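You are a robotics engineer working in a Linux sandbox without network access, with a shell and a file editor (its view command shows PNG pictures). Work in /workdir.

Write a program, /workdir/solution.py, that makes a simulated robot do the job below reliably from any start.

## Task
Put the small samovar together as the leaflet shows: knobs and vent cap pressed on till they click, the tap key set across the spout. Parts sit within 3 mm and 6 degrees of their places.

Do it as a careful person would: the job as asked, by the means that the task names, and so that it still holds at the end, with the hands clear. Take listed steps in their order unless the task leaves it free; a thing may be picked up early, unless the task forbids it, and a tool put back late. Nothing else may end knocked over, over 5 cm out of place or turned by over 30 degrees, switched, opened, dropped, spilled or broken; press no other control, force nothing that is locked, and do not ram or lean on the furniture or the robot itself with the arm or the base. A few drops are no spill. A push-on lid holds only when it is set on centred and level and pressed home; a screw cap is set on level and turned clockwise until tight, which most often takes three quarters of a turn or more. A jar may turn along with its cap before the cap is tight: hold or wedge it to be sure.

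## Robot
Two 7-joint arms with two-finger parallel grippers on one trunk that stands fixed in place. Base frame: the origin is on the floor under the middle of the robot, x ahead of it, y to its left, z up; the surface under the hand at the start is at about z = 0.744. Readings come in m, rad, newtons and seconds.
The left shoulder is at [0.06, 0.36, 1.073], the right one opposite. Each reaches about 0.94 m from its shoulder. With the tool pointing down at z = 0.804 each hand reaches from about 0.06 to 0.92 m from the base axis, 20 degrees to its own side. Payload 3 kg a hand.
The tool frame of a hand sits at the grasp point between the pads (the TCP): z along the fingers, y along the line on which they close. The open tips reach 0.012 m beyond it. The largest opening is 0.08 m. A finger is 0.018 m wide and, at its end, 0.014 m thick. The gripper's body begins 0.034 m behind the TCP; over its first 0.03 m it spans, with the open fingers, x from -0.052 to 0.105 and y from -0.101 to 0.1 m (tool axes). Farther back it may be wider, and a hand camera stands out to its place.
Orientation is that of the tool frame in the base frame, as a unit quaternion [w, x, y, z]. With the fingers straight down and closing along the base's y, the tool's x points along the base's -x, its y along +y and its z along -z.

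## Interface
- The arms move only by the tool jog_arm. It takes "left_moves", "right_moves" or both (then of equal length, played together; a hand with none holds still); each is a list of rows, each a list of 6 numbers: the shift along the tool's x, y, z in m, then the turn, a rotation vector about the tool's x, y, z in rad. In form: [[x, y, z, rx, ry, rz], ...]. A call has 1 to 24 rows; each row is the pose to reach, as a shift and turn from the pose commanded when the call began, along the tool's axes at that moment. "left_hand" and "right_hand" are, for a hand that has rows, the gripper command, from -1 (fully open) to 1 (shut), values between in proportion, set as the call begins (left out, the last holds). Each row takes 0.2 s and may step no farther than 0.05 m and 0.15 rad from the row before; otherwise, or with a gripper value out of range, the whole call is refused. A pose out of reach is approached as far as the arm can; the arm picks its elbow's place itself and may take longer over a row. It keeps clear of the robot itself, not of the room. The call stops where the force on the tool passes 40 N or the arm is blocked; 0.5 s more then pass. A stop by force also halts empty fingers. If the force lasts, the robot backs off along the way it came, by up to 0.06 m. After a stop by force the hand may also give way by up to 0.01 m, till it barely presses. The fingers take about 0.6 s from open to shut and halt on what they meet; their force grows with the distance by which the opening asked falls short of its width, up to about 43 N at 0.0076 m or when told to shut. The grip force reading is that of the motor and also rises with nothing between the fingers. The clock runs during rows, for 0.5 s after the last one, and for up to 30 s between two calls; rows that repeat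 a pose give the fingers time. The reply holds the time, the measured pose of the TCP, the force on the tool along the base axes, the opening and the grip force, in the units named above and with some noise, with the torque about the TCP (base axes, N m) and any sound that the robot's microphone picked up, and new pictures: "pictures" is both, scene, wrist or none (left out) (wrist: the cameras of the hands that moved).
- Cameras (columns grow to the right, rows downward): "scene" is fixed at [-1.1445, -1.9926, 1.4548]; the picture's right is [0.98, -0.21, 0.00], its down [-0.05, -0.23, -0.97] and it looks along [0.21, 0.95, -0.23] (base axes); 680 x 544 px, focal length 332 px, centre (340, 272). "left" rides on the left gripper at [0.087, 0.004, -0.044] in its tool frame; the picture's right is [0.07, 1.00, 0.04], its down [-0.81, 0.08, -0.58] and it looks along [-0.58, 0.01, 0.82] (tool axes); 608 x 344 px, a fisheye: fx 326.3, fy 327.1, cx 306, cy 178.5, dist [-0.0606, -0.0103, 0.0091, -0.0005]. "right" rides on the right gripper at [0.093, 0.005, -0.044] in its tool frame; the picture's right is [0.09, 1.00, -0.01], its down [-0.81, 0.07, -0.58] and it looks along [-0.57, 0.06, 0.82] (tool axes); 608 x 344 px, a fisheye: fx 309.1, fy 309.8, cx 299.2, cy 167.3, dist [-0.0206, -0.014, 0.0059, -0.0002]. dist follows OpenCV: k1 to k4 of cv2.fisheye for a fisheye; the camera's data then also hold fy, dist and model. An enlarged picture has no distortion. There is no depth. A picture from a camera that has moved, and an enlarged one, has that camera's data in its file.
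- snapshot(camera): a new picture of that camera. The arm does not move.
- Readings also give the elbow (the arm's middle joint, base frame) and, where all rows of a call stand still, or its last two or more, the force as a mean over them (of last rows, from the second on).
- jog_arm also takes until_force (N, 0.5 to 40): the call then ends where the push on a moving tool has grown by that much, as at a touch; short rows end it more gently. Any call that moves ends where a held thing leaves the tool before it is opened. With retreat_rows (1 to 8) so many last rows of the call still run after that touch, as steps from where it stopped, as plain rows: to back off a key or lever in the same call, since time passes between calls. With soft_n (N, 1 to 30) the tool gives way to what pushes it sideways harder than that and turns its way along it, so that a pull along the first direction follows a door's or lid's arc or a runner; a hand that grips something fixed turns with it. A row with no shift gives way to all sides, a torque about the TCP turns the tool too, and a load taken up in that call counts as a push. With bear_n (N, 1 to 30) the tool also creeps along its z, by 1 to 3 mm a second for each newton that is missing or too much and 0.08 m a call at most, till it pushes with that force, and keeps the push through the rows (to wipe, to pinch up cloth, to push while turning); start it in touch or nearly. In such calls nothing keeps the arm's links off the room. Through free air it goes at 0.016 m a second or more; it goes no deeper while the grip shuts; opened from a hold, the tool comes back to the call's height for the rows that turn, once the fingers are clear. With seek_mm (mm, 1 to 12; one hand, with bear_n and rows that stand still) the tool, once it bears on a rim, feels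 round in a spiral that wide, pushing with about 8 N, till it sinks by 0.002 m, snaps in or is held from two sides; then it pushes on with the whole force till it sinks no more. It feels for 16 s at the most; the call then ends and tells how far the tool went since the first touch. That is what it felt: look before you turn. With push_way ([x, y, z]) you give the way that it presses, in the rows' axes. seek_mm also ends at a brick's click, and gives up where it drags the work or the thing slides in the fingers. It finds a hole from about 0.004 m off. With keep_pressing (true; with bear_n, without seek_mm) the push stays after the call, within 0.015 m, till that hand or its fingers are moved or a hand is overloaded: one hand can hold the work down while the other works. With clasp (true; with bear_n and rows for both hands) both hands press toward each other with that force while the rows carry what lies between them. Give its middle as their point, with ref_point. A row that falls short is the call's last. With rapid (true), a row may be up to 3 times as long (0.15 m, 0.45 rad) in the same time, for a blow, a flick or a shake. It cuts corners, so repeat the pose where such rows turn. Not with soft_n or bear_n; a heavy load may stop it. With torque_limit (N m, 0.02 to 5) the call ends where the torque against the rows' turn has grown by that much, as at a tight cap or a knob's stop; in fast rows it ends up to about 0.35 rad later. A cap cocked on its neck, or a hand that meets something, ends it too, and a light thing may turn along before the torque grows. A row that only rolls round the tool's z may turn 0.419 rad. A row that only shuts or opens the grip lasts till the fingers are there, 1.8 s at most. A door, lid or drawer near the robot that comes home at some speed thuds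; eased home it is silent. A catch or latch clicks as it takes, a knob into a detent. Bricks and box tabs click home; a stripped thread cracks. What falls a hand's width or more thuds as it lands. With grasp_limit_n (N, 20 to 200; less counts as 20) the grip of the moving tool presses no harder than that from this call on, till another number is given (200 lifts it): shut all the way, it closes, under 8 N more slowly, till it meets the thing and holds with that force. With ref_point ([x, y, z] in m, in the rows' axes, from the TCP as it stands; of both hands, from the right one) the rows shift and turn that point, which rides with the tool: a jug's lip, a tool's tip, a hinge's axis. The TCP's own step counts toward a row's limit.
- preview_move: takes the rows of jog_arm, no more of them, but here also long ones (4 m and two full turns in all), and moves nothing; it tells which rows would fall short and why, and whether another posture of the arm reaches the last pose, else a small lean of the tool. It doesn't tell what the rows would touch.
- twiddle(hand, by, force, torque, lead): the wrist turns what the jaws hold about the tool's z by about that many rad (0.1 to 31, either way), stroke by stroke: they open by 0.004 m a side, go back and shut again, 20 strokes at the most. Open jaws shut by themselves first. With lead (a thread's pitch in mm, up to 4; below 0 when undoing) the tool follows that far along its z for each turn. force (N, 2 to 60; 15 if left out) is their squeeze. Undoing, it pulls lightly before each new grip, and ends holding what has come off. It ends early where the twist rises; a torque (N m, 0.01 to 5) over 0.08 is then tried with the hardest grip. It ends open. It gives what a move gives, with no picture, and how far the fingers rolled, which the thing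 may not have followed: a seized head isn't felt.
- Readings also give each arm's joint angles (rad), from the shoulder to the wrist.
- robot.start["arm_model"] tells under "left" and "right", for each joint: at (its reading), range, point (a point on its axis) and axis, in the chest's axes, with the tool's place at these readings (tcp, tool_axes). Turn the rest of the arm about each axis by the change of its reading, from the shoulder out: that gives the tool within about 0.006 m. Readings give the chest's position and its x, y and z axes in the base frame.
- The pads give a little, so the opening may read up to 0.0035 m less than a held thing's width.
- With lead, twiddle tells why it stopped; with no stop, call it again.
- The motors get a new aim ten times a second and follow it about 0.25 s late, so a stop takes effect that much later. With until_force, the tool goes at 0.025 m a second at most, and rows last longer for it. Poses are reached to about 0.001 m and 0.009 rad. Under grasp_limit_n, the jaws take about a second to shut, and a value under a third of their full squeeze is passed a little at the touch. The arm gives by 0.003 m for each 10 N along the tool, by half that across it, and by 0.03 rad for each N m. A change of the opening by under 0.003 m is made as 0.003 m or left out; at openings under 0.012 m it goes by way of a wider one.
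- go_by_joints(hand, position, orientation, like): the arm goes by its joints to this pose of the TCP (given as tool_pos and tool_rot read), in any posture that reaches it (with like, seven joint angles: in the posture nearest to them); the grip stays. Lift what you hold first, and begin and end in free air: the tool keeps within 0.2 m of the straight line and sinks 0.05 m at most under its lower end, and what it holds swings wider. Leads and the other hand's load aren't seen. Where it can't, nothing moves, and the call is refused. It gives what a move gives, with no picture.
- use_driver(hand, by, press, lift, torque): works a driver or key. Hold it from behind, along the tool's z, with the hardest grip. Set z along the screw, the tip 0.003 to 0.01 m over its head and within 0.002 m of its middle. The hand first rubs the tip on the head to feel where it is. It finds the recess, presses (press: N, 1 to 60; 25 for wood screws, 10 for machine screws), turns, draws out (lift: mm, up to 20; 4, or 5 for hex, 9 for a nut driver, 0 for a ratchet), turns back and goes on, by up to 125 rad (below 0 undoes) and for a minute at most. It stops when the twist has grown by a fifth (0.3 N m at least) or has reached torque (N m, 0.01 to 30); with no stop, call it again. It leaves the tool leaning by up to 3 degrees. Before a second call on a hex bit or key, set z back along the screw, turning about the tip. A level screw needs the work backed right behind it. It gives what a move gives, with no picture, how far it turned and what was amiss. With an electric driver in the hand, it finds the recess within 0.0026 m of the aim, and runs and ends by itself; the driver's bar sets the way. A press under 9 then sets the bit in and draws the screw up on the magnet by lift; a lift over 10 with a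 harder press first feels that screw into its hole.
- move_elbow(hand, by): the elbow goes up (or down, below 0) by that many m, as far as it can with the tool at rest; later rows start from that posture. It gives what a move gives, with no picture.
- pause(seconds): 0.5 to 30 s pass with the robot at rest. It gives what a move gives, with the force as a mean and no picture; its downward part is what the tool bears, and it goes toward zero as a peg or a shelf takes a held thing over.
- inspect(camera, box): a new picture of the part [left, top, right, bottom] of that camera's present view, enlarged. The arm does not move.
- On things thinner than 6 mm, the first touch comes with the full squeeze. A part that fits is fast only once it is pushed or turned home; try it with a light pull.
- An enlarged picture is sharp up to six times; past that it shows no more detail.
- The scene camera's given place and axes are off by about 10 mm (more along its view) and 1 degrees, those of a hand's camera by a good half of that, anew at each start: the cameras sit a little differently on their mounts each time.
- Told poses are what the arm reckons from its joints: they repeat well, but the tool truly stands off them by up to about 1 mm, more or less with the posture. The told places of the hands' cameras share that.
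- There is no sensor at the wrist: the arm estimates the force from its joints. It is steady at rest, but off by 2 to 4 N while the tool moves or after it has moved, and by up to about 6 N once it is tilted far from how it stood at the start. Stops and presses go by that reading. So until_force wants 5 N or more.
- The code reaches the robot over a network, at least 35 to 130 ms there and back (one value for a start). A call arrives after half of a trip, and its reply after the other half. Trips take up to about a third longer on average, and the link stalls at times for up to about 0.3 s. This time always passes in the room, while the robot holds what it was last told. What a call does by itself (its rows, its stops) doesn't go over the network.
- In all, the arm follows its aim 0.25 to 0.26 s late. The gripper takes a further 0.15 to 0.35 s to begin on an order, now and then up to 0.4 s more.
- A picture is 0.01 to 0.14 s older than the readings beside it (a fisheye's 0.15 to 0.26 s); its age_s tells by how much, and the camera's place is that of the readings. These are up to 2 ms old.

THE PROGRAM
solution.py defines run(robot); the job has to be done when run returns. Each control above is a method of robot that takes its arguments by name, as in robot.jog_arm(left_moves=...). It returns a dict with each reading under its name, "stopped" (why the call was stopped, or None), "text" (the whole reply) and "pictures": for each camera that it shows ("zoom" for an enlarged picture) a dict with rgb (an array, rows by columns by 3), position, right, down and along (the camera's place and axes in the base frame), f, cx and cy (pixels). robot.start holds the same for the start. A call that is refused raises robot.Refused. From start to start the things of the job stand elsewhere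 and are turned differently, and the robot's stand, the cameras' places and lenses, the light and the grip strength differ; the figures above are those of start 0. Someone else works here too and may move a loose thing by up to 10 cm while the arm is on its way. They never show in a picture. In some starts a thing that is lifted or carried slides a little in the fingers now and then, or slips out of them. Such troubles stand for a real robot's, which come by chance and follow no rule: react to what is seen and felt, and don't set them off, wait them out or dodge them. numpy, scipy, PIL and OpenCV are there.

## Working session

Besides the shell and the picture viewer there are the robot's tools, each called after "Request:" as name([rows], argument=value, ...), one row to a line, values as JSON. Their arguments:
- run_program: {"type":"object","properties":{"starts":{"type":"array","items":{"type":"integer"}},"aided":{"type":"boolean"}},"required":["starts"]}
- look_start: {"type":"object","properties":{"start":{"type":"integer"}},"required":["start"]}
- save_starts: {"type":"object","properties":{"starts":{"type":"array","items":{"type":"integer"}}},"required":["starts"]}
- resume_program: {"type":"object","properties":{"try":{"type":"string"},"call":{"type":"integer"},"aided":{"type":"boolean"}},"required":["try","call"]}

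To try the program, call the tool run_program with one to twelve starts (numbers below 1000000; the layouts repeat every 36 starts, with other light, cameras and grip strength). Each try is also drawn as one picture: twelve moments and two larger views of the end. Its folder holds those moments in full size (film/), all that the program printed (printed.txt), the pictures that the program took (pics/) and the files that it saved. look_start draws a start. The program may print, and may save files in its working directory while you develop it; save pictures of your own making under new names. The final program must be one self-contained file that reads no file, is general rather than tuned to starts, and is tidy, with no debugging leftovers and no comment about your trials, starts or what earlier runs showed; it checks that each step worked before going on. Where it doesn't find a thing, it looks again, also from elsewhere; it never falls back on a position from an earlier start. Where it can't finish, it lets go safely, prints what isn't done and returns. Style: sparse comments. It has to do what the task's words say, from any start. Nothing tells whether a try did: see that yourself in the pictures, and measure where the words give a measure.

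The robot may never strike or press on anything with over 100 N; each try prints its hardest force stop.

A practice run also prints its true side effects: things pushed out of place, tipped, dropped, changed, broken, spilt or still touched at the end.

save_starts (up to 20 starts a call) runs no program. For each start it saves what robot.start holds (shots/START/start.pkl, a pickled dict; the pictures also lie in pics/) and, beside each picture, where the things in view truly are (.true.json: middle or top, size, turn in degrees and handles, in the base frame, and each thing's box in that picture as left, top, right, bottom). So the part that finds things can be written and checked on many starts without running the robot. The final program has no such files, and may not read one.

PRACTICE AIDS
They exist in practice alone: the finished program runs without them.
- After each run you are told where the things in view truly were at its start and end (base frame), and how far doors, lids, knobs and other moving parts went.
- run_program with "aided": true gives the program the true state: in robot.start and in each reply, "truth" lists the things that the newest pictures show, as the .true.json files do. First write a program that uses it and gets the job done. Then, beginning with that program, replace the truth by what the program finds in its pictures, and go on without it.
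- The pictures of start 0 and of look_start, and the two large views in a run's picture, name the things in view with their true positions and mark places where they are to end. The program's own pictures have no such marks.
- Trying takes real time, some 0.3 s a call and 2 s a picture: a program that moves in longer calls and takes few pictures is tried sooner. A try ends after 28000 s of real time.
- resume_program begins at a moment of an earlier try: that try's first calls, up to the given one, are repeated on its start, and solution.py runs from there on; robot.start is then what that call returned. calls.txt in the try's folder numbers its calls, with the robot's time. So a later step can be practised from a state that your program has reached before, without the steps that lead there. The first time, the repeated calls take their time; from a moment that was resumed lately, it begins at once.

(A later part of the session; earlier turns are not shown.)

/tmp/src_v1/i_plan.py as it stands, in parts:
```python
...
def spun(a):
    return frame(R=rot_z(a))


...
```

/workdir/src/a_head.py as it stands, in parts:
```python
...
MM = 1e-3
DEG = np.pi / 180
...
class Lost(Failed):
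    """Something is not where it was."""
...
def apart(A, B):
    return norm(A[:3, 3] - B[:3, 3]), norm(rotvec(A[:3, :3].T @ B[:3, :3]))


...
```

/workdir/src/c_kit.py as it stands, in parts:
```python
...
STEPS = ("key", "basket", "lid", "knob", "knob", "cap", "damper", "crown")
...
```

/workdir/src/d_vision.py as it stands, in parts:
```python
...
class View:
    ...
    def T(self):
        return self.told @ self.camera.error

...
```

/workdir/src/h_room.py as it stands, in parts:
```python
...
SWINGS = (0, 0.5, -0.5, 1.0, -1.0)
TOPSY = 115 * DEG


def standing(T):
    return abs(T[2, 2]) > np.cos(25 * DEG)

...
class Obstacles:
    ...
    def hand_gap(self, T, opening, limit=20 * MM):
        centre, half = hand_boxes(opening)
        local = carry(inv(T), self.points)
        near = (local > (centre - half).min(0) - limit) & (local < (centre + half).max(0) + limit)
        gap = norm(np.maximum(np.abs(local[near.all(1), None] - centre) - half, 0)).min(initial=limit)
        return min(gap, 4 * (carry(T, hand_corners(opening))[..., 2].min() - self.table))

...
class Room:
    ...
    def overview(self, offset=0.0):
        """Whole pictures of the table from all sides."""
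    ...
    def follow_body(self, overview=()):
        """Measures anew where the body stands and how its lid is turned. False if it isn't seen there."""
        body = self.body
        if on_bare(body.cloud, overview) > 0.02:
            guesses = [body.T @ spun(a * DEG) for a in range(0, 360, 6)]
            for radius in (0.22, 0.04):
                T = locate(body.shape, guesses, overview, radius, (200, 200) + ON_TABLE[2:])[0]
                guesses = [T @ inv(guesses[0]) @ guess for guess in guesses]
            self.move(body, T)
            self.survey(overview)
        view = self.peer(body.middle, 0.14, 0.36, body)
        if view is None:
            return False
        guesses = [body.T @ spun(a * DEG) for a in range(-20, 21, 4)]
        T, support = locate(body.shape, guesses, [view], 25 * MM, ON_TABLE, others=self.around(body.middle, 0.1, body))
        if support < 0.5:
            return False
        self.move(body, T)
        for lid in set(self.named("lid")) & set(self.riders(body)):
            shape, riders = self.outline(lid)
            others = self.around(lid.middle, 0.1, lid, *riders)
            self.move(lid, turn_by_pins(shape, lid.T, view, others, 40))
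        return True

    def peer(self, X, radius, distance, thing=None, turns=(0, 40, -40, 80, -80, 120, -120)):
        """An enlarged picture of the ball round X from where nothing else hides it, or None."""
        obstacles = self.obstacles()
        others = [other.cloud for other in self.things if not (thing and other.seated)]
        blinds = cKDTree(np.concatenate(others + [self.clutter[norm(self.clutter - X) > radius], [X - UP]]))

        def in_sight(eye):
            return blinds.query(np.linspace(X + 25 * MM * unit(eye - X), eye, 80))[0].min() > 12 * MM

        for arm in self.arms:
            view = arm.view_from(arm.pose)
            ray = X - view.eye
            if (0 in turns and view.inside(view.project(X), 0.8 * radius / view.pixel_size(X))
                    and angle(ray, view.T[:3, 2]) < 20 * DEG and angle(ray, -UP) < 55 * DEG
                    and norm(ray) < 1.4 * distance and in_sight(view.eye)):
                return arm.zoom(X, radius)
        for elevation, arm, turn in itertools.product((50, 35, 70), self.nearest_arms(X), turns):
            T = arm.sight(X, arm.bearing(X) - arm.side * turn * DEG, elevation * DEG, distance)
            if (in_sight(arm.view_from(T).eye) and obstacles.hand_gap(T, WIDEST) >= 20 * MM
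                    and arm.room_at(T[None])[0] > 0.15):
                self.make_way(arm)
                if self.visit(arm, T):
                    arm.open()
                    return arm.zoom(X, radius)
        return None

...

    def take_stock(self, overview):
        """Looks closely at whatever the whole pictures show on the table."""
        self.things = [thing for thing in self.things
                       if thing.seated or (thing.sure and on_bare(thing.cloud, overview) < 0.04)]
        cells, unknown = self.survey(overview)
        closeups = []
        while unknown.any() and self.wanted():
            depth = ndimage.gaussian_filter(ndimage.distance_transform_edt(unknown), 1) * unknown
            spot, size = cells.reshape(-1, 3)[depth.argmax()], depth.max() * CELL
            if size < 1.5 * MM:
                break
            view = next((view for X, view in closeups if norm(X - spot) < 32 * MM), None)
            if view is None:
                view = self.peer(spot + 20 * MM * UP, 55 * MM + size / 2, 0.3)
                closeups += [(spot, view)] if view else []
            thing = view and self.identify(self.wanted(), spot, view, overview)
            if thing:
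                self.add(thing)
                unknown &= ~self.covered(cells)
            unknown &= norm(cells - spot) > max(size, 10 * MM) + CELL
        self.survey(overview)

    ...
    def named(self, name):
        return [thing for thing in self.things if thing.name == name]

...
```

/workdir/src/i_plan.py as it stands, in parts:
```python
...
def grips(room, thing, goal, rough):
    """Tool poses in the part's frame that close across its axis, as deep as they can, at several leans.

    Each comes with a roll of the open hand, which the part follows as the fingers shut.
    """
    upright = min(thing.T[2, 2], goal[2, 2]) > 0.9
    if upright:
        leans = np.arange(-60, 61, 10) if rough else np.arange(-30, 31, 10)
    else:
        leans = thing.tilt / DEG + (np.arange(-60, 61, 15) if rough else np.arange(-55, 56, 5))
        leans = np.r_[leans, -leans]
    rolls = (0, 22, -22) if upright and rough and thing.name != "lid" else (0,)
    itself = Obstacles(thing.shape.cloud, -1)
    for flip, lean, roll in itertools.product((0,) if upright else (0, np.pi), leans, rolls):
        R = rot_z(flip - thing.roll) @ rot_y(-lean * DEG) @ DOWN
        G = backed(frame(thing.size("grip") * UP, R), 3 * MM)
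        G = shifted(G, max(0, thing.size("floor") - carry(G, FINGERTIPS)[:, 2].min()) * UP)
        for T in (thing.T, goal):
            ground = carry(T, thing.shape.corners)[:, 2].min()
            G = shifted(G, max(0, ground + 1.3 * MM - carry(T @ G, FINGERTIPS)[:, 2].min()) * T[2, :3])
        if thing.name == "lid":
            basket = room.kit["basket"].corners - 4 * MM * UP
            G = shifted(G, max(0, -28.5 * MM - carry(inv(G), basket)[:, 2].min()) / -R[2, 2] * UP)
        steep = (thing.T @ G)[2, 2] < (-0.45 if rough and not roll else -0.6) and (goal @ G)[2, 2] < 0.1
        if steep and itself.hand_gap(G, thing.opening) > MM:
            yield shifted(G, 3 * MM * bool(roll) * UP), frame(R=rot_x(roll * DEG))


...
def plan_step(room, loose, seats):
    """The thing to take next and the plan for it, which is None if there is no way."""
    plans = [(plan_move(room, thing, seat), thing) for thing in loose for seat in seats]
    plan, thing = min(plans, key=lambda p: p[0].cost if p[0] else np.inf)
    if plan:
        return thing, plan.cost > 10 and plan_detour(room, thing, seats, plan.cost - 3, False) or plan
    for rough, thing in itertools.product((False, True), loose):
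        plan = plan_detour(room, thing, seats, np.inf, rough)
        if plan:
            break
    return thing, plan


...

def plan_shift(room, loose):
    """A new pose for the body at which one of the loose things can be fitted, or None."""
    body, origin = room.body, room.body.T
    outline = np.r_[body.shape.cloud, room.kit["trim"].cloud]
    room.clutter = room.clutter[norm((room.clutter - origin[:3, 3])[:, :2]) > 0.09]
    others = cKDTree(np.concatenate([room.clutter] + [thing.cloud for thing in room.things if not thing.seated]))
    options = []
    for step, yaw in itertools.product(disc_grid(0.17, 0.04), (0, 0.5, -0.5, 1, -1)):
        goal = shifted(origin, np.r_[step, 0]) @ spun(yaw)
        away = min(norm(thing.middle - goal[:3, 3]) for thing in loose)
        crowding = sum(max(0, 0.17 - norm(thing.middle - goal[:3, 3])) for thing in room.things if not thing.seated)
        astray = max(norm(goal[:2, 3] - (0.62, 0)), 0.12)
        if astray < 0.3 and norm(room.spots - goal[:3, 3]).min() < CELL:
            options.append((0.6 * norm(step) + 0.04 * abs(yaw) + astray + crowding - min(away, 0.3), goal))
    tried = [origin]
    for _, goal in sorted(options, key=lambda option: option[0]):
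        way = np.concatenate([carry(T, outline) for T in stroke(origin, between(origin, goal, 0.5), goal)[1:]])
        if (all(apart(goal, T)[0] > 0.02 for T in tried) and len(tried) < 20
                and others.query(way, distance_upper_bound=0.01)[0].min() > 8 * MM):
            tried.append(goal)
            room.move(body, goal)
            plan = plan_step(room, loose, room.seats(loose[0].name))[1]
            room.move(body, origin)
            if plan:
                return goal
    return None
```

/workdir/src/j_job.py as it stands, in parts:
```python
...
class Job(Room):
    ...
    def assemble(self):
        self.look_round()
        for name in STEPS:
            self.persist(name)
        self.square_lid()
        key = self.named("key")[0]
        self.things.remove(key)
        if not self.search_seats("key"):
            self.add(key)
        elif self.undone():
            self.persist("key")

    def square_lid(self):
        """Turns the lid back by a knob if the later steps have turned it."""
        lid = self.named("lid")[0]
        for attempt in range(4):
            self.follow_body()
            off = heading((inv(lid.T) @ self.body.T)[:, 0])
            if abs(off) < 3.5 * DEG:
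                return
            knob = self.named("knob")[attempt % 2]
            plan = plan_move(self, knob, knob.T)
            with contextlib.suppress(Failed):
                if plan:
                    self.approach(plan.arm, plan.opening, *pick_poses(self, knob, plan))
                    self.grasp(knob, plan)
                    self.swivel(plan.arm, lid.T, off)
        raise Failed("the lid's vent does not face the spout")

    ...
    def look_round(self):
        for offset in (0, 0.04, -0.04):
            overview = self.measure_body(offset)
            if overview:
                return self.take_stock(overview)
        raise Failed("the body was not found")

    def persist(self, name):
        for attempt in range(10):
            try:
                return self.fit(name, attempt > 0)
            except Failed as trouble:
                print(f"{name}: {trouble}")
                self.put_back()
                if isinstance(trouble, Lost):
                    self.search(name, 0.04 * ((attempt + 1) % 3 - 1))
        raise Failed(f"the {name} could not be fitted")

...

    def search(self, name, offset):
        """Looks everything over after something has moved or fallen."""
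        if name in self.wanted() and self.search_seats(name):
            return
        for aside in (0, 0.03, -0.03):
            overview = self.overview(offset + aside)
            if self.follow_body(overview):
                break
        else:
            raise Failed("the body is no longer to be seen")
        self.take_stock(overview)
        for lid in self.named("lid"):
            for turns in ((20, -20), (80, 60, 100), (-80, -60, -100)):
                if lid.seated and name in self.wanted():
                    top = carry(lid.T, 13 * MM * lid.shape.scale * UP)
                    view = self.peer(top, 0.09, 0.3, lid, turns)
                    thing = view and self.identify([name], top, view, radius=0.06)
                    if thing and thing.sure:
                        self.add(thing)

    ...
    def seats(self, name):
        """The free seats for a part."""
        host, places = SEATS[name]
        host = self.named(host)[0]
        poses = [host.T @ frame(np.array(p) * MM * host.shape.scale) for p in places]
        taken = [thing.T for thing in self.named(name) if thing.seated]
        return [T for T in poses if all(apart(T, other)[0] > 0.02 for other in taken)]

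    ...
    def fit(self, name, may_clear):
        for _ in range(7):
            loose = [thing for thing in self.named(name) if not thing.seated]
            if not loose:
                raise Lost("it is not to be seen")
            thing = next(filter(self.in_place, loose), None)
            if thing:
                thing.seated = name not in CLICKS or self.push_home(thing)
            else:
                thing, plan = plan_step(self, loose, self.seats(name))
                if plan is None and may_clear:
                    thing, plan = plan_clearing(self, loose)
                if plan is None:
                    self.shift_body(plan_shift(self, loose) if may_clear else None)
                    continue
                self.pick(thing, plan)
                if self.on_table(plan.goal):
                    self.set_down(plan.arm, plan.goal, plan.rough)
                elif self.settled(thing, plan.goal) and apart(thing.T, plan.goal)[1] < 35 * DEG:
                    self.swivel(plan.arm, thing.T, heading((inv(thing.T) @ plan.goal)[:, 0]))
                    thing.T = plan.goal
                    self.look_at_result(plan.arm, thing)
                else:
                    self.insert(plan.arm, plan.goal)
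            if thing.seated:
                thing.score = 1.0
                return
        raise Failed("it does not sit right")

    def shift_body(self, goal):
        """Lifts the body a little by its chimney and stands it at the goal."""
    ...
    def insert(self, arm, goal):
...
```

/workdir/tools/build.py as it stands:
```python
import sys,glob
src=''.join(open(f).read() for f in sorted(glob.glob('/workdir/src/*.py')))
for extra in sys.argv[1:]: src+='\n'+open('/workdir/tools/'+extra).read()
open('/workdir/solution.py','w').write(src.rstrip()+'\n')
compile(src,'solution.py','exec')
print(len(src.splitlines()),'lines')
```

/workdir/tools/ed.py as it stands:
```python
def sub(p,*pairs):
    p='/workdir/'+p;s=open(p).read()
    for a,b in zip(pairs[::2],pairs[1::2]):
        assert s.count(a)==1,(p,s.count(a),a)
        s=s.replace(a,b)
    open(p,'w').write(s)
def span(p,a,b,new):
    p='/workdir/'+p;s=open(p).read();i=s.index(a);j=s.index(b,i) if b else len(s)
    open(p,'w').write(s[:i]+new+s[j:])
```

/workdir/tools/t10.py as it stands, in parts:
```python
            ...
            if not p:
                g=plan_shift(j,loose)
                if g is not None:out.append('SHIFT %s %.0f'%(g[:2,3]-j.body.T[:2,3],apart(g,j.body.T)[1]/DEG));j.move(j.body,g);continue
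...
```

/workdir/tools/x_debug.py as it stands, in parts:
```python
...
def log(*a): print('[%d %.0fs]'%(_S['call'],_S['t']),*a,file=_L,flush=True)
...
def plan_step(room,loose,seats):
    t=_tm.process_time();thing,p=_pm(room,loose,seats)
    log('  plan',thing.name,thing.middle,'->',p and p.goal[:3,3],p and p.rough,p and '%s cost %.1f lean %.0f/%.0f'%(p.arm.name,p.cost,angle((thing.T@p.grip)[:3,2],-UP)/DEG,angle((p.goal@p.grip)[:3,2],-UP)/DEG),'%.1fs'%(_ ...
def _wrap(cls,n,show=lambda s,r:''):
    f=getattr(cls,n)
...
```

View /workdir/view/a.png

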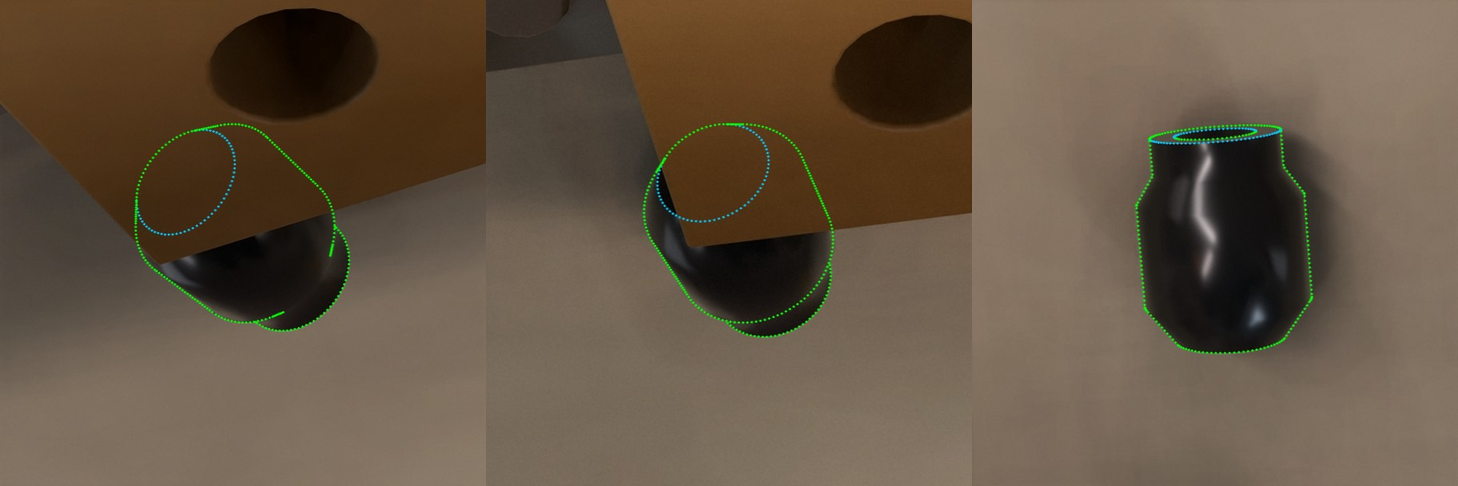

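```bash
cd /workdir/runs/017_start3; grep -v "go_ \|None None\|search_seats" log.txt | cut -c1-170 | sed -n '/fit cap/,$p' | head -90; cd ../017_start6;  grep -v "go_ \|None None\|search_seats" log.txt | cut -c1-170 | grep -B6 -A6 heave
```

```text
[281 582s] fit cap 
[281 582s] shift_body FAILED no way was found to bring it to its seat
[281 582s] fit FAILED no way was found to bring it to its seat
[307 628s]   fit024 follow_body body sup 0.80 d=[-0.   0.2  0. ] r=[-0. -0. 20.]
[307 628s] follow_body True lid [np.float64(0.5)]
[307 628s] take_stock body 1.00 lid 1.00 crown 0.84 damper 0.89 basket 1.00 knob 1.00 cap 1.00 key 1.00 knob 1.00
[307 628s]   plan damper [ 0.8832 -0.1014  0.7579] -> [0.488  0.108  0.7447] True right cost 9.5 lean 20/20 4.7s
[311 666s]     jog r grasp=45 [0.6851, -0.1014, 0.9737] F [-0.8, -0.2, 0.4] w 0.0354 43.9 
[316 672s] heave False
[318 676s] shift_body FAILED the body did not get to its new place
[318 676s] fit FAILED the body did not get to its new place
[344 721s]   fit025 follow_body body sup 0.82 d=[5.8 1.1 0. ] r=[-0.  -0.  16.7]
[344 721s] follow_body True lid [np.float64(0.5)]
[344 721s] take_stock body 1.00 lid 1.00 crown 0.84 damper 0.89 basket 1.00 knob 1.00 cap 1.00 key 1.00 knob 1.00
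[344 721s] shift_body FAILED no way was found to bring it to its seat
[344 721s] fit FAILED no way was found to bring it to its seat
[369 782s]   fit026 follow_body body sup 0.82 d=[0.2 0.1 0. ] r=[-0. -0. 20.]
[369 782s] follow_body True lid [np.float64(0.5)]
[369 782s] take_stock body 1.00 lid 1.00 crown 0.84 damper 0.89 basket 1.00 knob 1.00 cap 1.00 key 1.00 knob 1.00
[369 782s]   plan damper [ 0.8832 -0.1014  0.7579] -> [0.48   0.148  0.7447] True right cost 8.9 lean 20/20 4.2s
[373 820s]     jog r grasp=45 [0.6908, -0.1006, 0.9745] F [0.7, -5.2, 2.6] w 0.0351 43.4 
[377 825s] heave False
[379 828s] shift_body FAILED the body did not get to its new place
[379 828s] fit FAILED the body did not get to its new place
[405 873s]   fit027 follow_body body sup 0.83 d=[-0.   0.1  0. ] r=[-0. -0. 20.]
[405 873s] follow_body True lid [np.float64(0.5)]
[405 873s] take_stock body 1.00 lid 1.00 crown 0.84 damper 0.89 basket 1.00 knob 1.00 cap 1.00 key 1.00 knob 1.00
[405 873s]   plan damper [ 0.8832 -0.1014  0.7579] -> [0.488  0.108  0.7447] True right cost 6.5 lean 30/30 4.7s
[409 887s]     jog r grasp=45 [0.6909, -0.1003, 0.9743] F [-0.5, -2.9, 0.6] w 0.0351 43.5 
[413 892s] heave False
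[415 895s] shift_body FAILED the body did not get to its new place
[415 895s] fit FAILED the body did not get to its new place
[442 945s]   fit028 follow_body body sup 0.82 d=[-0.1  0.   0. ] r=[-0. -0. 20.]
[442 945s] follow_body True lid [np.float64(0.5)]
[442 945s] take_stock body 1.00 lid 1.00 crown 0.84 damper 0.89 basket 1.00 knob 1.00 cap 1.00 key 1.00 knob 1.00
[442 945s]   plan damper [ 0.8832 -0.1014  0.7579] -> [0.488  0.112  0.7447] True right cost 8.0 lean 30/30 4.8s
[446 961s]     jog r grasp=45 [0.6906, -0.1008, 0.9746] F [-0.2, -3.7, 1.5] w 0.0351 44.0 
[457 977s] heave True
[463 986s]   fit029 follow_body body sup 0.79 d=[3.  1.2 0. ] r=[-0.   0.  19.9]
[463 986s] follow_body True lid [np.float64(0.5)]
[463 986s] shift_body 
[463 986s]   plan damper [ 0.8832 -0.1014  0.7579] -> [0.488  0.112  0.7447] True right cost 10.5 lean 40/40 7.1s
[468 1007s]   fit030 pick damper sup 0.91 d=[ 0.2 -0.9  0. ] r=[ 0. -0. -0.]
[468 1007s] identify damper 0.91 [ 0.8834 -0.1023  0.7579] tilt 0
[471 1012s]     jog r grasp=45 [0.8838, -0.1038, 0.7789] F [-2.0, -2.0, 3.6] w 0.0123 43.9 
[480 1042s]     jog r until=7 [0.487, 0.1135, 0.779] F [-1.5, -0.1, 1.8] w 0.0123 43.9 
[484 1046s] identify damper 0.91 [0.4887 0.113  0.7579] tilt 0
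[484 1046s]   plan damper [0.4887 0.113  0.7579] -> [ 0.5738 -0.0984  0.9799] False left cost 0.1 lean 0/0 0.9s
[491 1069s]   fit031 pick damper sup 0.89 d=[0.4 0.3 0. ] r=[-0. -0. -0.]
[491 1069s] identify damper 0.89 [0.4891 0.1133 0.7579] tilt 0
[495 1074s]     jog l grasp=45 [0.4889, 0.1137, 0.771] F [-1.4, -0.6, -0.6] w 0.0126 44.4 
[500 1083s]   fit032 look_at_seat basket sup 0.88 d=[-0.1  0.2  0.1] r=[-0.  0.  0.]
[501 1083s]   fit033 look_at_load damper sup 0.85 d=[0.2 0.2 0.2] r=[-0.3 -0.2  0. ]
[503 1087s]     jog l until=7 [0.5737, -0.0984, 1.0062] F [-0.2, 0.1, -0.9] w 0.0126 44.0 stopped in row 9 (left hand): TOUCH
[507 1091s]   fit034 look_at_result damper sup 0.89 d=[ 0.4 -0.2  0.1] r=[-0.2 -0.1 -0. ]
[507 1091s] fit damper 
[507 1091s]   plan crown [0.6091 0.1994 0.7774] -> [ 0.5739 -0.0983  0.9399] False left cost 0.0 lean 0/0 0.9s
[512 1105s]   fit035 pick crown sup 0.90 d=[-0.4  0.4  0. ] r=[-0. -0. -0.]
[512 1105s] identify crown 0.90 [0.6087 0.1998 0.7774] tilt 0
[515 1110s]     jog l grasp=45 [0.6087, 0.1996, 0.8058] F [-1.4, -1.4, -1.3] w 0.0588 44.0 
[520 1119s]   fit036 look_at_seat lid sup 0.85 d=[-0.4 -0.1  0.1] r=[-0.   0.  -0.2]
[521 1119s]   fit037 look_at_load crown sup 0.83 d=[-0.2  0.1  0.3] r=[-0. -0. -0.]
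[523 1125s]     jog l until=7 [0.5736, -0.0982, 1.0009] F [-0.8, -0.6, 0.0] w 0.0588 43.8 stopped in row 20 (left hand): TOUCH
[527 1129s]   fit038 look_at_result crown sup 0.85 d=[-0.1 -0.  -0.2] r=[-0.1  0.1 -0. ]
[527 1129s] fit crown 
[531 1134s]   fit039 follow_body body sup 0.78 d=[ 0.1 -0.1  0. ] r=[-0.  0. 20.]
[531 1134s] follow_body True lid [np.float64(0.7)]
[536 1147s] fit key 
[85 184s] fit FAILED no way was found to bring it to its seat
[109 230s]   fit001 follow_body body sup 0.81 d=[0.5 0.  0. ] r=[-0.   0.  20.1]
[109 230s] follow_body True lid [np.float64(88.8)]
[109 230s] take_stock body 1.00 lid 0.85 crown 0.84 damper 0.91 basket 0.80 knob 0.84 knob 0.84 cap 0.85 key 0.84
[109 230s]   plan key [ 0.8533 -0.2039  0.7578] -> [ 0.5636 -0.1191  0.8056] False right cost 8.3 lean 20/20 0.5s
[113 240s]     jog r grasp=45 [0.7183, -0.2159, 0.9453] F [2.2, -0.4, -1.2] w 0.0334 24.0 
[123 253s] heave True
[129 262s]   fit002 follow_body body sup 0.81 d=[ 0.4 -0.   0. ] r=[ 0.   0.  26.1]
[129 262s] follow_body True lid [np.float64(82.8)]
[129 262s] shift_body 
[129 262s]   plan key [ 0.8533 -0.2039  0.7578] -> [ 0.5629 -0.1314  0.8056] False right cost 8.8 lean 20/20 0.6s
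[135 276s]   fit003 pick key sup 0.78 d=[0.2 0.3 0. ] r=[-0.  -0.   1.1]
[135 276s] identify key 0.80 [ 0.8535 -0.2035  0.7578] tilt 0
```

```bash
cd /workdir/runs/017_start3; ls | head -20; sed -n '311,318p;373,378p;446,458p' calls.txt | cut -c1-260
```

```text
calls.txt
end.pkl
film
film.png
fit001.jpg
fit002.jpg
fit003.jpg
fit004.jpg
fit005.jpg
fit006.jpg
fit007.jpg
fit008.jpg
fit009.jpg
fit010.jpg
fit011.jpg
fit012.jpg
fit013.jpg
fit014.jpg
fit015.jpg
fit016.jpg
311 665.8 s jog_arm
312 667.0 s jog_arm
313 668.2 s jog_arm
314 669.3 s jog_arm
315 670.5 s jog_arm
316 672.5 s jog_arm
317 674.7 s jog_arm
318 676.1 s jog_arm
373 819.9 s jog_arm
374 821.1 s jog_arm
375 822.3 s jog_arm
376 823.5 s jog_arm
377 825.1 s jog_arm
378 826.5 s jog_arm
446 960.6 s jog_arm
447 961.8 s jog_arm
448 963.0 s jog_arm
449 964.2 s jog_arm
450 965.4 s jog_arm
451 967.3 s jog_arm
452 968.9 s jog_arm
453 970.5 s jog_arm
454 971.9 s jog_arm
455 973.5 s jog_arm
456 975.2 s jog_arm
457 977.4 s jog_arm
458 979.5 s jog_arm
```

```bash
cd /workdir && cat > solution.py <<'E'
import numpy as np
from scipy.spatial.transform import Rotation
def run(robot):
    r=robot.start
    w,x,y,z=r['right_tool_rot'];R=Rotation.from_quat([x,y,z,w]).as_matrix()
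    def show(tag,r): print(tag,r['right_tool_pos'],r['right_force'],r['right_torque'],r['right_grip_width'],r['stopped'],[l for l in r['text'].splitlines() if l.startswith('heard')])
    def mv(d,n=3,rep=True):
        d=R.T@np.array(d)/1000
        rows=[[*d,0,0,0]]*n if rep else [[*(d*(k+1)/n),0,0,0] for k in range(n)]
        return robot.jog_arm(right_moves=rows)
    print(R[:,2]);show('s',r)
    for k in range(4): show('up',mv([0,0,3]))
    show('rest',robot.pause(seconds=0.5))
    for k in range(2): show('up',mv([0,0,3]))
    show('rest',robot.pause(seconds=0.5))
    for k in range(4): show('side',mv([-24,0,0],5,False))
    show('rest',robot.pause(seconds=0.5))
    show('down',mv([0,0,-18],9,False))
E
```

```text
(no output)
```

Request:
resume_program(try="017_start3", call=311, aided=true)

```text
start 3: the program ran to its end; ended at 685 s after 14 calls; force stops 1, the hardest at 43 N; side effects: sv body is still touched; sv basket is still touched; picture: runs/018_start3/film.png
truly, at the start (base frame, m): trefoil tap key middle [0.653, -0.3, 0.773], turned 12.0 degrees; charcoal basket middle [0.462, -0.051, 0.777], turned -36.0 degrees; samovar lid ring middle [0.694, 0.275, 0.759], turned 162.0 degrees; chimney damper middle [0.883, -0.102, 0.757], turned 6.0 degrees; pierced crown middle [0.609, 0.199, 0.777], turned 89.0 degrees; black lid knob middle [0.703, -0.322, 0.753], turned 104.0 degrees; black lid knob middle [0.596, 0.319, 0.753], turned 40.0 degrees; copper vent cap middle [0.495, 0.3, 0.752], turned 137.0 degrees; samovar body middle [0.656, -0.127, 0.859], turned -49.0 degrees
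truly, at the end (base frame, m): trefoil tap key middle [0.548, -0.178, 0.839], turned -54.0 degrees; charcoal basket middle [0.605, -0.102, 0.974], turned -23.0 degrees; samovar lid ring middle [0.611, -0.101, 0.955], turned -53.0 degrees; chimney damper middle [0.883, -0.102, 0.757], turned 6.0 degrees; pierced crown middle [0.609, 0.199, 0.777], turned 89.0 degrees; black lid knob middle [0.637, -0.14, 0.975], turned 21.0 degrees; black lid knob middle [0.579, -0.062, 0.954], turned 141.0 degrees; copper vent cap middle [0.572, -0.132, 0.948], turned 115.0 degrees; samovar body middle [0.611, -0.125, 0.868], turned -54.0 degrees
[ 3.88000776e-04 -1.96200392e-03 -9.99998000e-01]
s [0.6854, -0.1016, 0.9735] [-0.8, -0.2, 0.4] [-0.05, 0.0, 0.16] 0.0354 None []
up [0.6854, -0.1016, 0.9735] [-0.7, 0.2, -7.7] [-0.03, -0.06, 0.16] 0.0354 None []
up [0.6854, -0.1017, 0.9735] [-1.2, 0.4, -16.7] [0.02, -0.06, 0.18] 0.0354 None []
up [0.6864, -0.1023, 0.9849] [1.5, -1.8, -2.0] [0.15, -0.14, 0.15] 0.0351 None []
up [0.6856, -0.1019, 0.986] [0.0, -1.3, -1.2] [0.11, -0.03, 0.17] 0.0351 None []
rest [0.6856, -0.1019, 0.9859] [0.2, -1.2, -0.9] [0.1, -0.02, 0.17] 0.0351 None []
up [0.6857, -0.1021, 0.989] [0.8, -0.7, -2.4] [0.25, 0.09, 0.09] 0.0351 None []
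up [0.6856, -0.102, 0.9919] [0.4, -1.0, -2.8] [0.27, 0.01, 0.03] 0.0351 None []
rest [0.6856, -0.1021, 0.9918] [0.5, -0.9, -2.9] [0.26, 0.04, 0.01] 0.0351 None []
side [0.6645, -0.1034, 0.9948] [8.0, -1.9, 0.7] [0.07, -0.23, 0.22] 0.0348 None []
side [0.6413, -0.1036, 0.9965] [8.4, -3.8, 5.6] [-0.15, -0.53, 0.06] 0.0345 None []
side [0.6171, -0.1035, 0.9979] [7.2, -3.7, 7.9] [-0.12, -0.43, 0.1] 0.0348 None []
side [0.5927, -0.1046, 0.997] [7.6, -5.7, 6.0] [-0.51, -0.57, 0.07] 0.0348 None []
rest [0.5926, -0.1046, 0.997] [7.2, -5.7, 6.2] [-0.54, -0.52, 0.01] 0.0348 None []
down [0.596, -0.1033, 0.9955] [1.9, -3.5, -3.0] [0.04, -0.17, 0.02] 0.0351 stopped in row 9 (right hand): the force on the tool passed its limit at 43 N (the readings are from after the stop); the commanded pose is now the measured one []
```

```bash
cd /workdir/tools && python - <<'E'
from ed import *
sub('src/i_plan.py','''        if steep and itself.hand_gap(G, thing.opening) > MM:''','''        if steep and itself.hand_gap(spun(45 * DEG * thing.shape.pinned) @ G, thing.opening) > MM:''',
'''    plan, thing = min(plans, key=lambda p: p[0].cost if p[0] else np.inf)
''','''    plan, thing = min(plans, key=lambda p: p[0].cost if p[0] else np.inf, default=(None, None))
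''',
'''def plan_shift(room, loose):
    """A new pose for the body at which one of the loose things can be fitted, or None."""''','''def plan_shift(room, loose, seats):
    """A new pose for the body at which one of the loose things can be fetched, or None."""''',
'''        if (all(apart(goal, T)[0] > 0.02 for T in tried) and len(tried) < 20''','''        if (all(apart(goal, T)[0] > 0.02 for T in tried) and len(tried) < 30''',
'''plan_step(room, loose, room.seats(loose[0].name))[1]''','''plan_step(room, loose, [goal @ inv(origin) @ seat for seat in seats])[1]''')
sub('src/j_job.py','''        for name in STEPS:
            self.persist(name)
''','''        with contextlib.suppress(Failed):
            self.persist(self.make_room, "body", 3)
        for name in STEPS:
            self.persist(self.fit, name)
''','''            self.persist("key")
''','''            self.persist(self.fit, "key")
''','''    def persist(self, name):
        for attempt in range(10):
            try:
                return self.fit(name, attempt > 0)
''','''    def make_room(self, *_):
        """Moves the body, while it is still bare, away from any part that it bars."""
        for thing in self.things[1:]:
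            alone = copy.copy(self)
            alone.things = [self.body, thing]
            if not plan_step(alone, [thing], ())[1]:
                self.shift_body(plan_shift(self, [thing], ()))

    def persist(self, step, name, attempts=10):
        for attempt in range(attempts):
            try:
                return step(name, attempt > 0)
''','plan_shift(self, loose) if may_clear','plan_shift(self, loose, self.seats(name)) if may_clear',
'''        if support < 0.5:
            self.things.remove(thing)
            raise Lost("it is no longer where it was")
        (shift, turn), thing.T = apart(thing.T, T), T
''','''        shift, turn = apart(thing.T, T)
        if support < (0.3 if shift < 2.5 * MM and turn < 4 * DEG else 0.5):
            self.things.remove(thing)
            self.spurned.append(thing.T @ plan.grip @ plan.roll)
            raise Lost("it is no longer where it was")
        thing.T = T
''',
'''                    self.search(name, 0.04 * ((attempt + 1) % 3 - 1))''','''                    self.search(name, attempt % 3)''',
'''    def search(self, name, offset):
        """Looks everything over after something has moved or fallen."""''','''    def search(self, name, variant):
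        """Looks everything over, in one of three ways, after something has moved or fallen."""''',
'self.overview(offset + aside)','self.overview((0, 0.04, -0.04)[variant] + aside)',
'''        self.take_stock(overview)
        for lid in self.named("lid"):
            for turns in ((20, -20), (80, 60, 100), (-80, -60, -100)):
''','''        self.take_stock(overview, SIDES[variant] + ANY_SIDE[1:] if variant else ANY_SIDE)
        for lid in self.named("lid"):
            for turns in SIDES:
''')
sub('src/h_room.py','''TOPSY = 115 * DEG
''','''TOPSY = 115 * DEG
# Directions to look from, in degrees off the line from the shoulder.
ANY_SIDE = (0, 40, -40, 80, -80, 120, -120)
SIDES = (20, -20), (100, 80, 120, 60), (-100, -80, -120, -60)
''','turns=(0, 40, -40, 80, -80, 120, -120)):','turns=ANY_SIDE):',
'def take_stock(self, overview):','def take_stock(self, overview, turns=ANY_SIDE):',
'55 * MM + size / 2, 0.3)','55 * MM + size / 2, 0.3, turns=turns)')
E
cd ../runs; for s in 2 4 5; do echo == $s; grep -v "go_ \|None None\|search_seats\|follow_body\|take_stock" 017_start$s/log.txt | sed 's/F \[[^]]*\]//' | cut -c1-150 | grep -B4 -A5 FAILED; done
```

```text
== 2
[162 391s]   fit013 pick knob sup 0.91 d=[ 0.4 -0.5  0. ] r=[ 0.  -0.  -0.3]
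[162 391s] identify knob 0.91 [ 0.3935 -0.1226  0.7559] tilt 90
[168 399s]     jog l grasp=45 [0.3951, -0.1182, 0.7636]  w 0.0162 39.5 
[170 402s]     jog l  [0.4178, -0.1097, 0.7841]  w 0.0 30.2 stopped in row 5 (left hand): the held thing left the tool
[171 403s] fit FAILED it is not in the fingers
[210 475s] identify knob 0.85 [ 0.3465 -0.178   0.7559] tilt 90
[210 475s]   plan knob [ 0.3465 -0.178   0.7559] -> [ 0.6823 -0.0193  0.9233] False left cost 4.9 lean 25/65 5.6s
[216 500s]   fit017 pick knob sup 0.87 d=[ 1.  -0.4 -0. ] r=[ 0.  -0.  -0.2]
[216 500s] identify knob 0.87 [ 0.3475 -0.1783  0.7559] tilt 90
[219 505s]     jog l grasp=45 [0.3484, -0.1735, 0.7635]  w 0.0158 38.4 
--
[319 703s]   fit031 pick crown sup 0.79 d=[-0.2 -0.3 -0. ] r=[ 0. -0.  0.]
[319 703s] identify crown 0.79 [ 0.8747 -0.2754  0.7769] tilt 0
[324 710s]     jog r grasp=45 [0.8736, -0.2758, 0.803]  w 0.0545 38.9 
[325 711s]     jog r  [0.8731, -0.276, 0.825]  w 0.0277 0.1 stopped in row 2 (right hand): the held thing left the tool
[325 711s] fit FAILED it is not in the fingers
[326 712s]     jog r  [0.8708, -0.2733, 0.8293]  w 0.0 29.4 stopped in row 1 (right hand): the held thing left the tool
[357 769s] identify crown 0.81 [ 0.8763 -0.2734  0.7769] tilt 0
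[357 769s]   plan crown [ 0.8763 -0.2734  0.7769] -> [ 0.7186 -0.0468  0.9233] False right cost 0.4 lean 20/20 0.7s
[361 776s]   fit034 pick crown sup 0.80 d=[-0.2  0.1 -0. ] r=[ 0. -0. -0.]
[361 776s] identify crown 0.80 [ 0.8761 -0.2733  0.7769] tilt 0
== 4
[205 432s]   fit017 pick knob sup 0.87 d=[ 0.4  0.  -0. ] r=[-0.   0.  -0.1]
[205 432s] identify knob 0.88 [0.6124 0.4513 0.7463] tilt 90
[209 437s]     jog l grasp=45 [0.6158, 0.4553, 0.7529]  w 0.0171 26.2 
[211 441s]     jog l  [0.6149, 0.3903, 0.7842]  w 0.0 20.3 stopped in row 12 (left hand): the held thing left the tool
[212 442s] fit FAILED it is not in the fingers
[251 520s] identify knob 0.77 [0.6536 0.4083 0.7463] tilt 90
[251 520s]   plan knob [0.6536 0.4083 0.7463] -> [0.6131 0.1777 0.9215] False left cost 4.6 lean 25/65 1.6s
[255 530s]   fit020 pick knob sup 0.86 d=[-1.  -0.4 -0. ] r=[-0.   0.   0.5]
[255 530s] identify knob 0.86 [0.6526 0.4078 0.7463] tilt 90
[258 535s]     jog l grasp=45 [0.6489, 0.4059, 0.7536]  w 0.017 26.4 
--
[305 626s]   fit026 pick damper sup 0.90 d=[ 0.1 -0.3 -0. ] r=[-0.  0.  0.]
[305 626s] identify damper 0.90 [ 0.7015 -0.2589  0.7499] tilt 0
[308 630s]     jog r grasp=45 [0.701, -0.2585, 0.7637]  w 0.012 26.6 
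[310 635s]     jog r  [0.6768, -0.0607, 0.8593]  w 0.0 20.5 stopped in row 13 (right hand): the held thing left the tool
[311 636s] fit FAILED it is not in the fingers
[351 714s] identify damper 0.92 [ 0.6748 -0.028   0.7499] tilt 0
[351 714s]   plan damper [ 0.6748 -0.028   0.7499] -> [0.649  0.1502 0.9598] False right cost 0.4 lean 10/10 1.0s
[355 724s]   fit029 pick damper sup 0.89 d=[-0.4 -0.5  0. ] r=[ 0.  0. -0.]
[355 724s] identify damper 0.89 [ 0.6745 -0.0286  0.7499] tilt 0
[361 731s]     jog r grasp=45 [0.674, -0.029, 0.7642]  w 0.012 26.5 
== 5
[78 165s]   plan key [ 0.7067 -0.1869  0.778 ] -> [ 0.6437 -0.0332  0.8283] False right cost 1.3 lean 20/20 0.3s
[84 184s]   fit001 pick key sup 0.82 d=[ 0.6  0.1 -0. ] r=[-0.   0.  -0.5]
[84 184s] identify key 0.84 [ 0.7073 -0.1869  0.778 ] tilt 0
[87 191s]     jog r grasp=45 [0.7078, -0.1881, 0.7866]  w 0.0329 39.0 
[88 192s] fit FAILED it is not in the fingers
[89 193s]     jog r  [0.7108, -0.1877, 0.8208]  w 0.0 29.7 stopped in row 1 (right hand): the held thing left the tool
[129 343s] identify key 0.85 [ 0.7091 -0.1869  0.778 ] tilt 0
[129 343s]   plan key [ 0.7091 -0.1869  0.778 ] -> [ 0.6437 -0.0331  0.8283] False right cost 1.3 lean 20/20 0.3s
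[133 381s]   fit004 pick key sup 0.83 d=[ 0.5  0.2 -0. ] r=[-0.   0.   0.3]
[133 381s] identify key 0.84 [ 0.7096 -0.1867  0.778 ] tilt 0
```

```bash
cd /workdir && sed -i 's/plan_shift(j,loose)/plan_shift(j,loose,j.seats(name))/' tools/t10.py && python - <<'E'
import sys;sys.path.insert(0,'tools')
from ed import *
sub('tools/x_debug.py','''    log('  plan',thing.name''','''    if seats or not p:log('  plan',thing.name''',"-t));return thing,p","-t))\n    return thing,p")
E
python tools/build.py x_debug.py
```

```text
2115 lines
```

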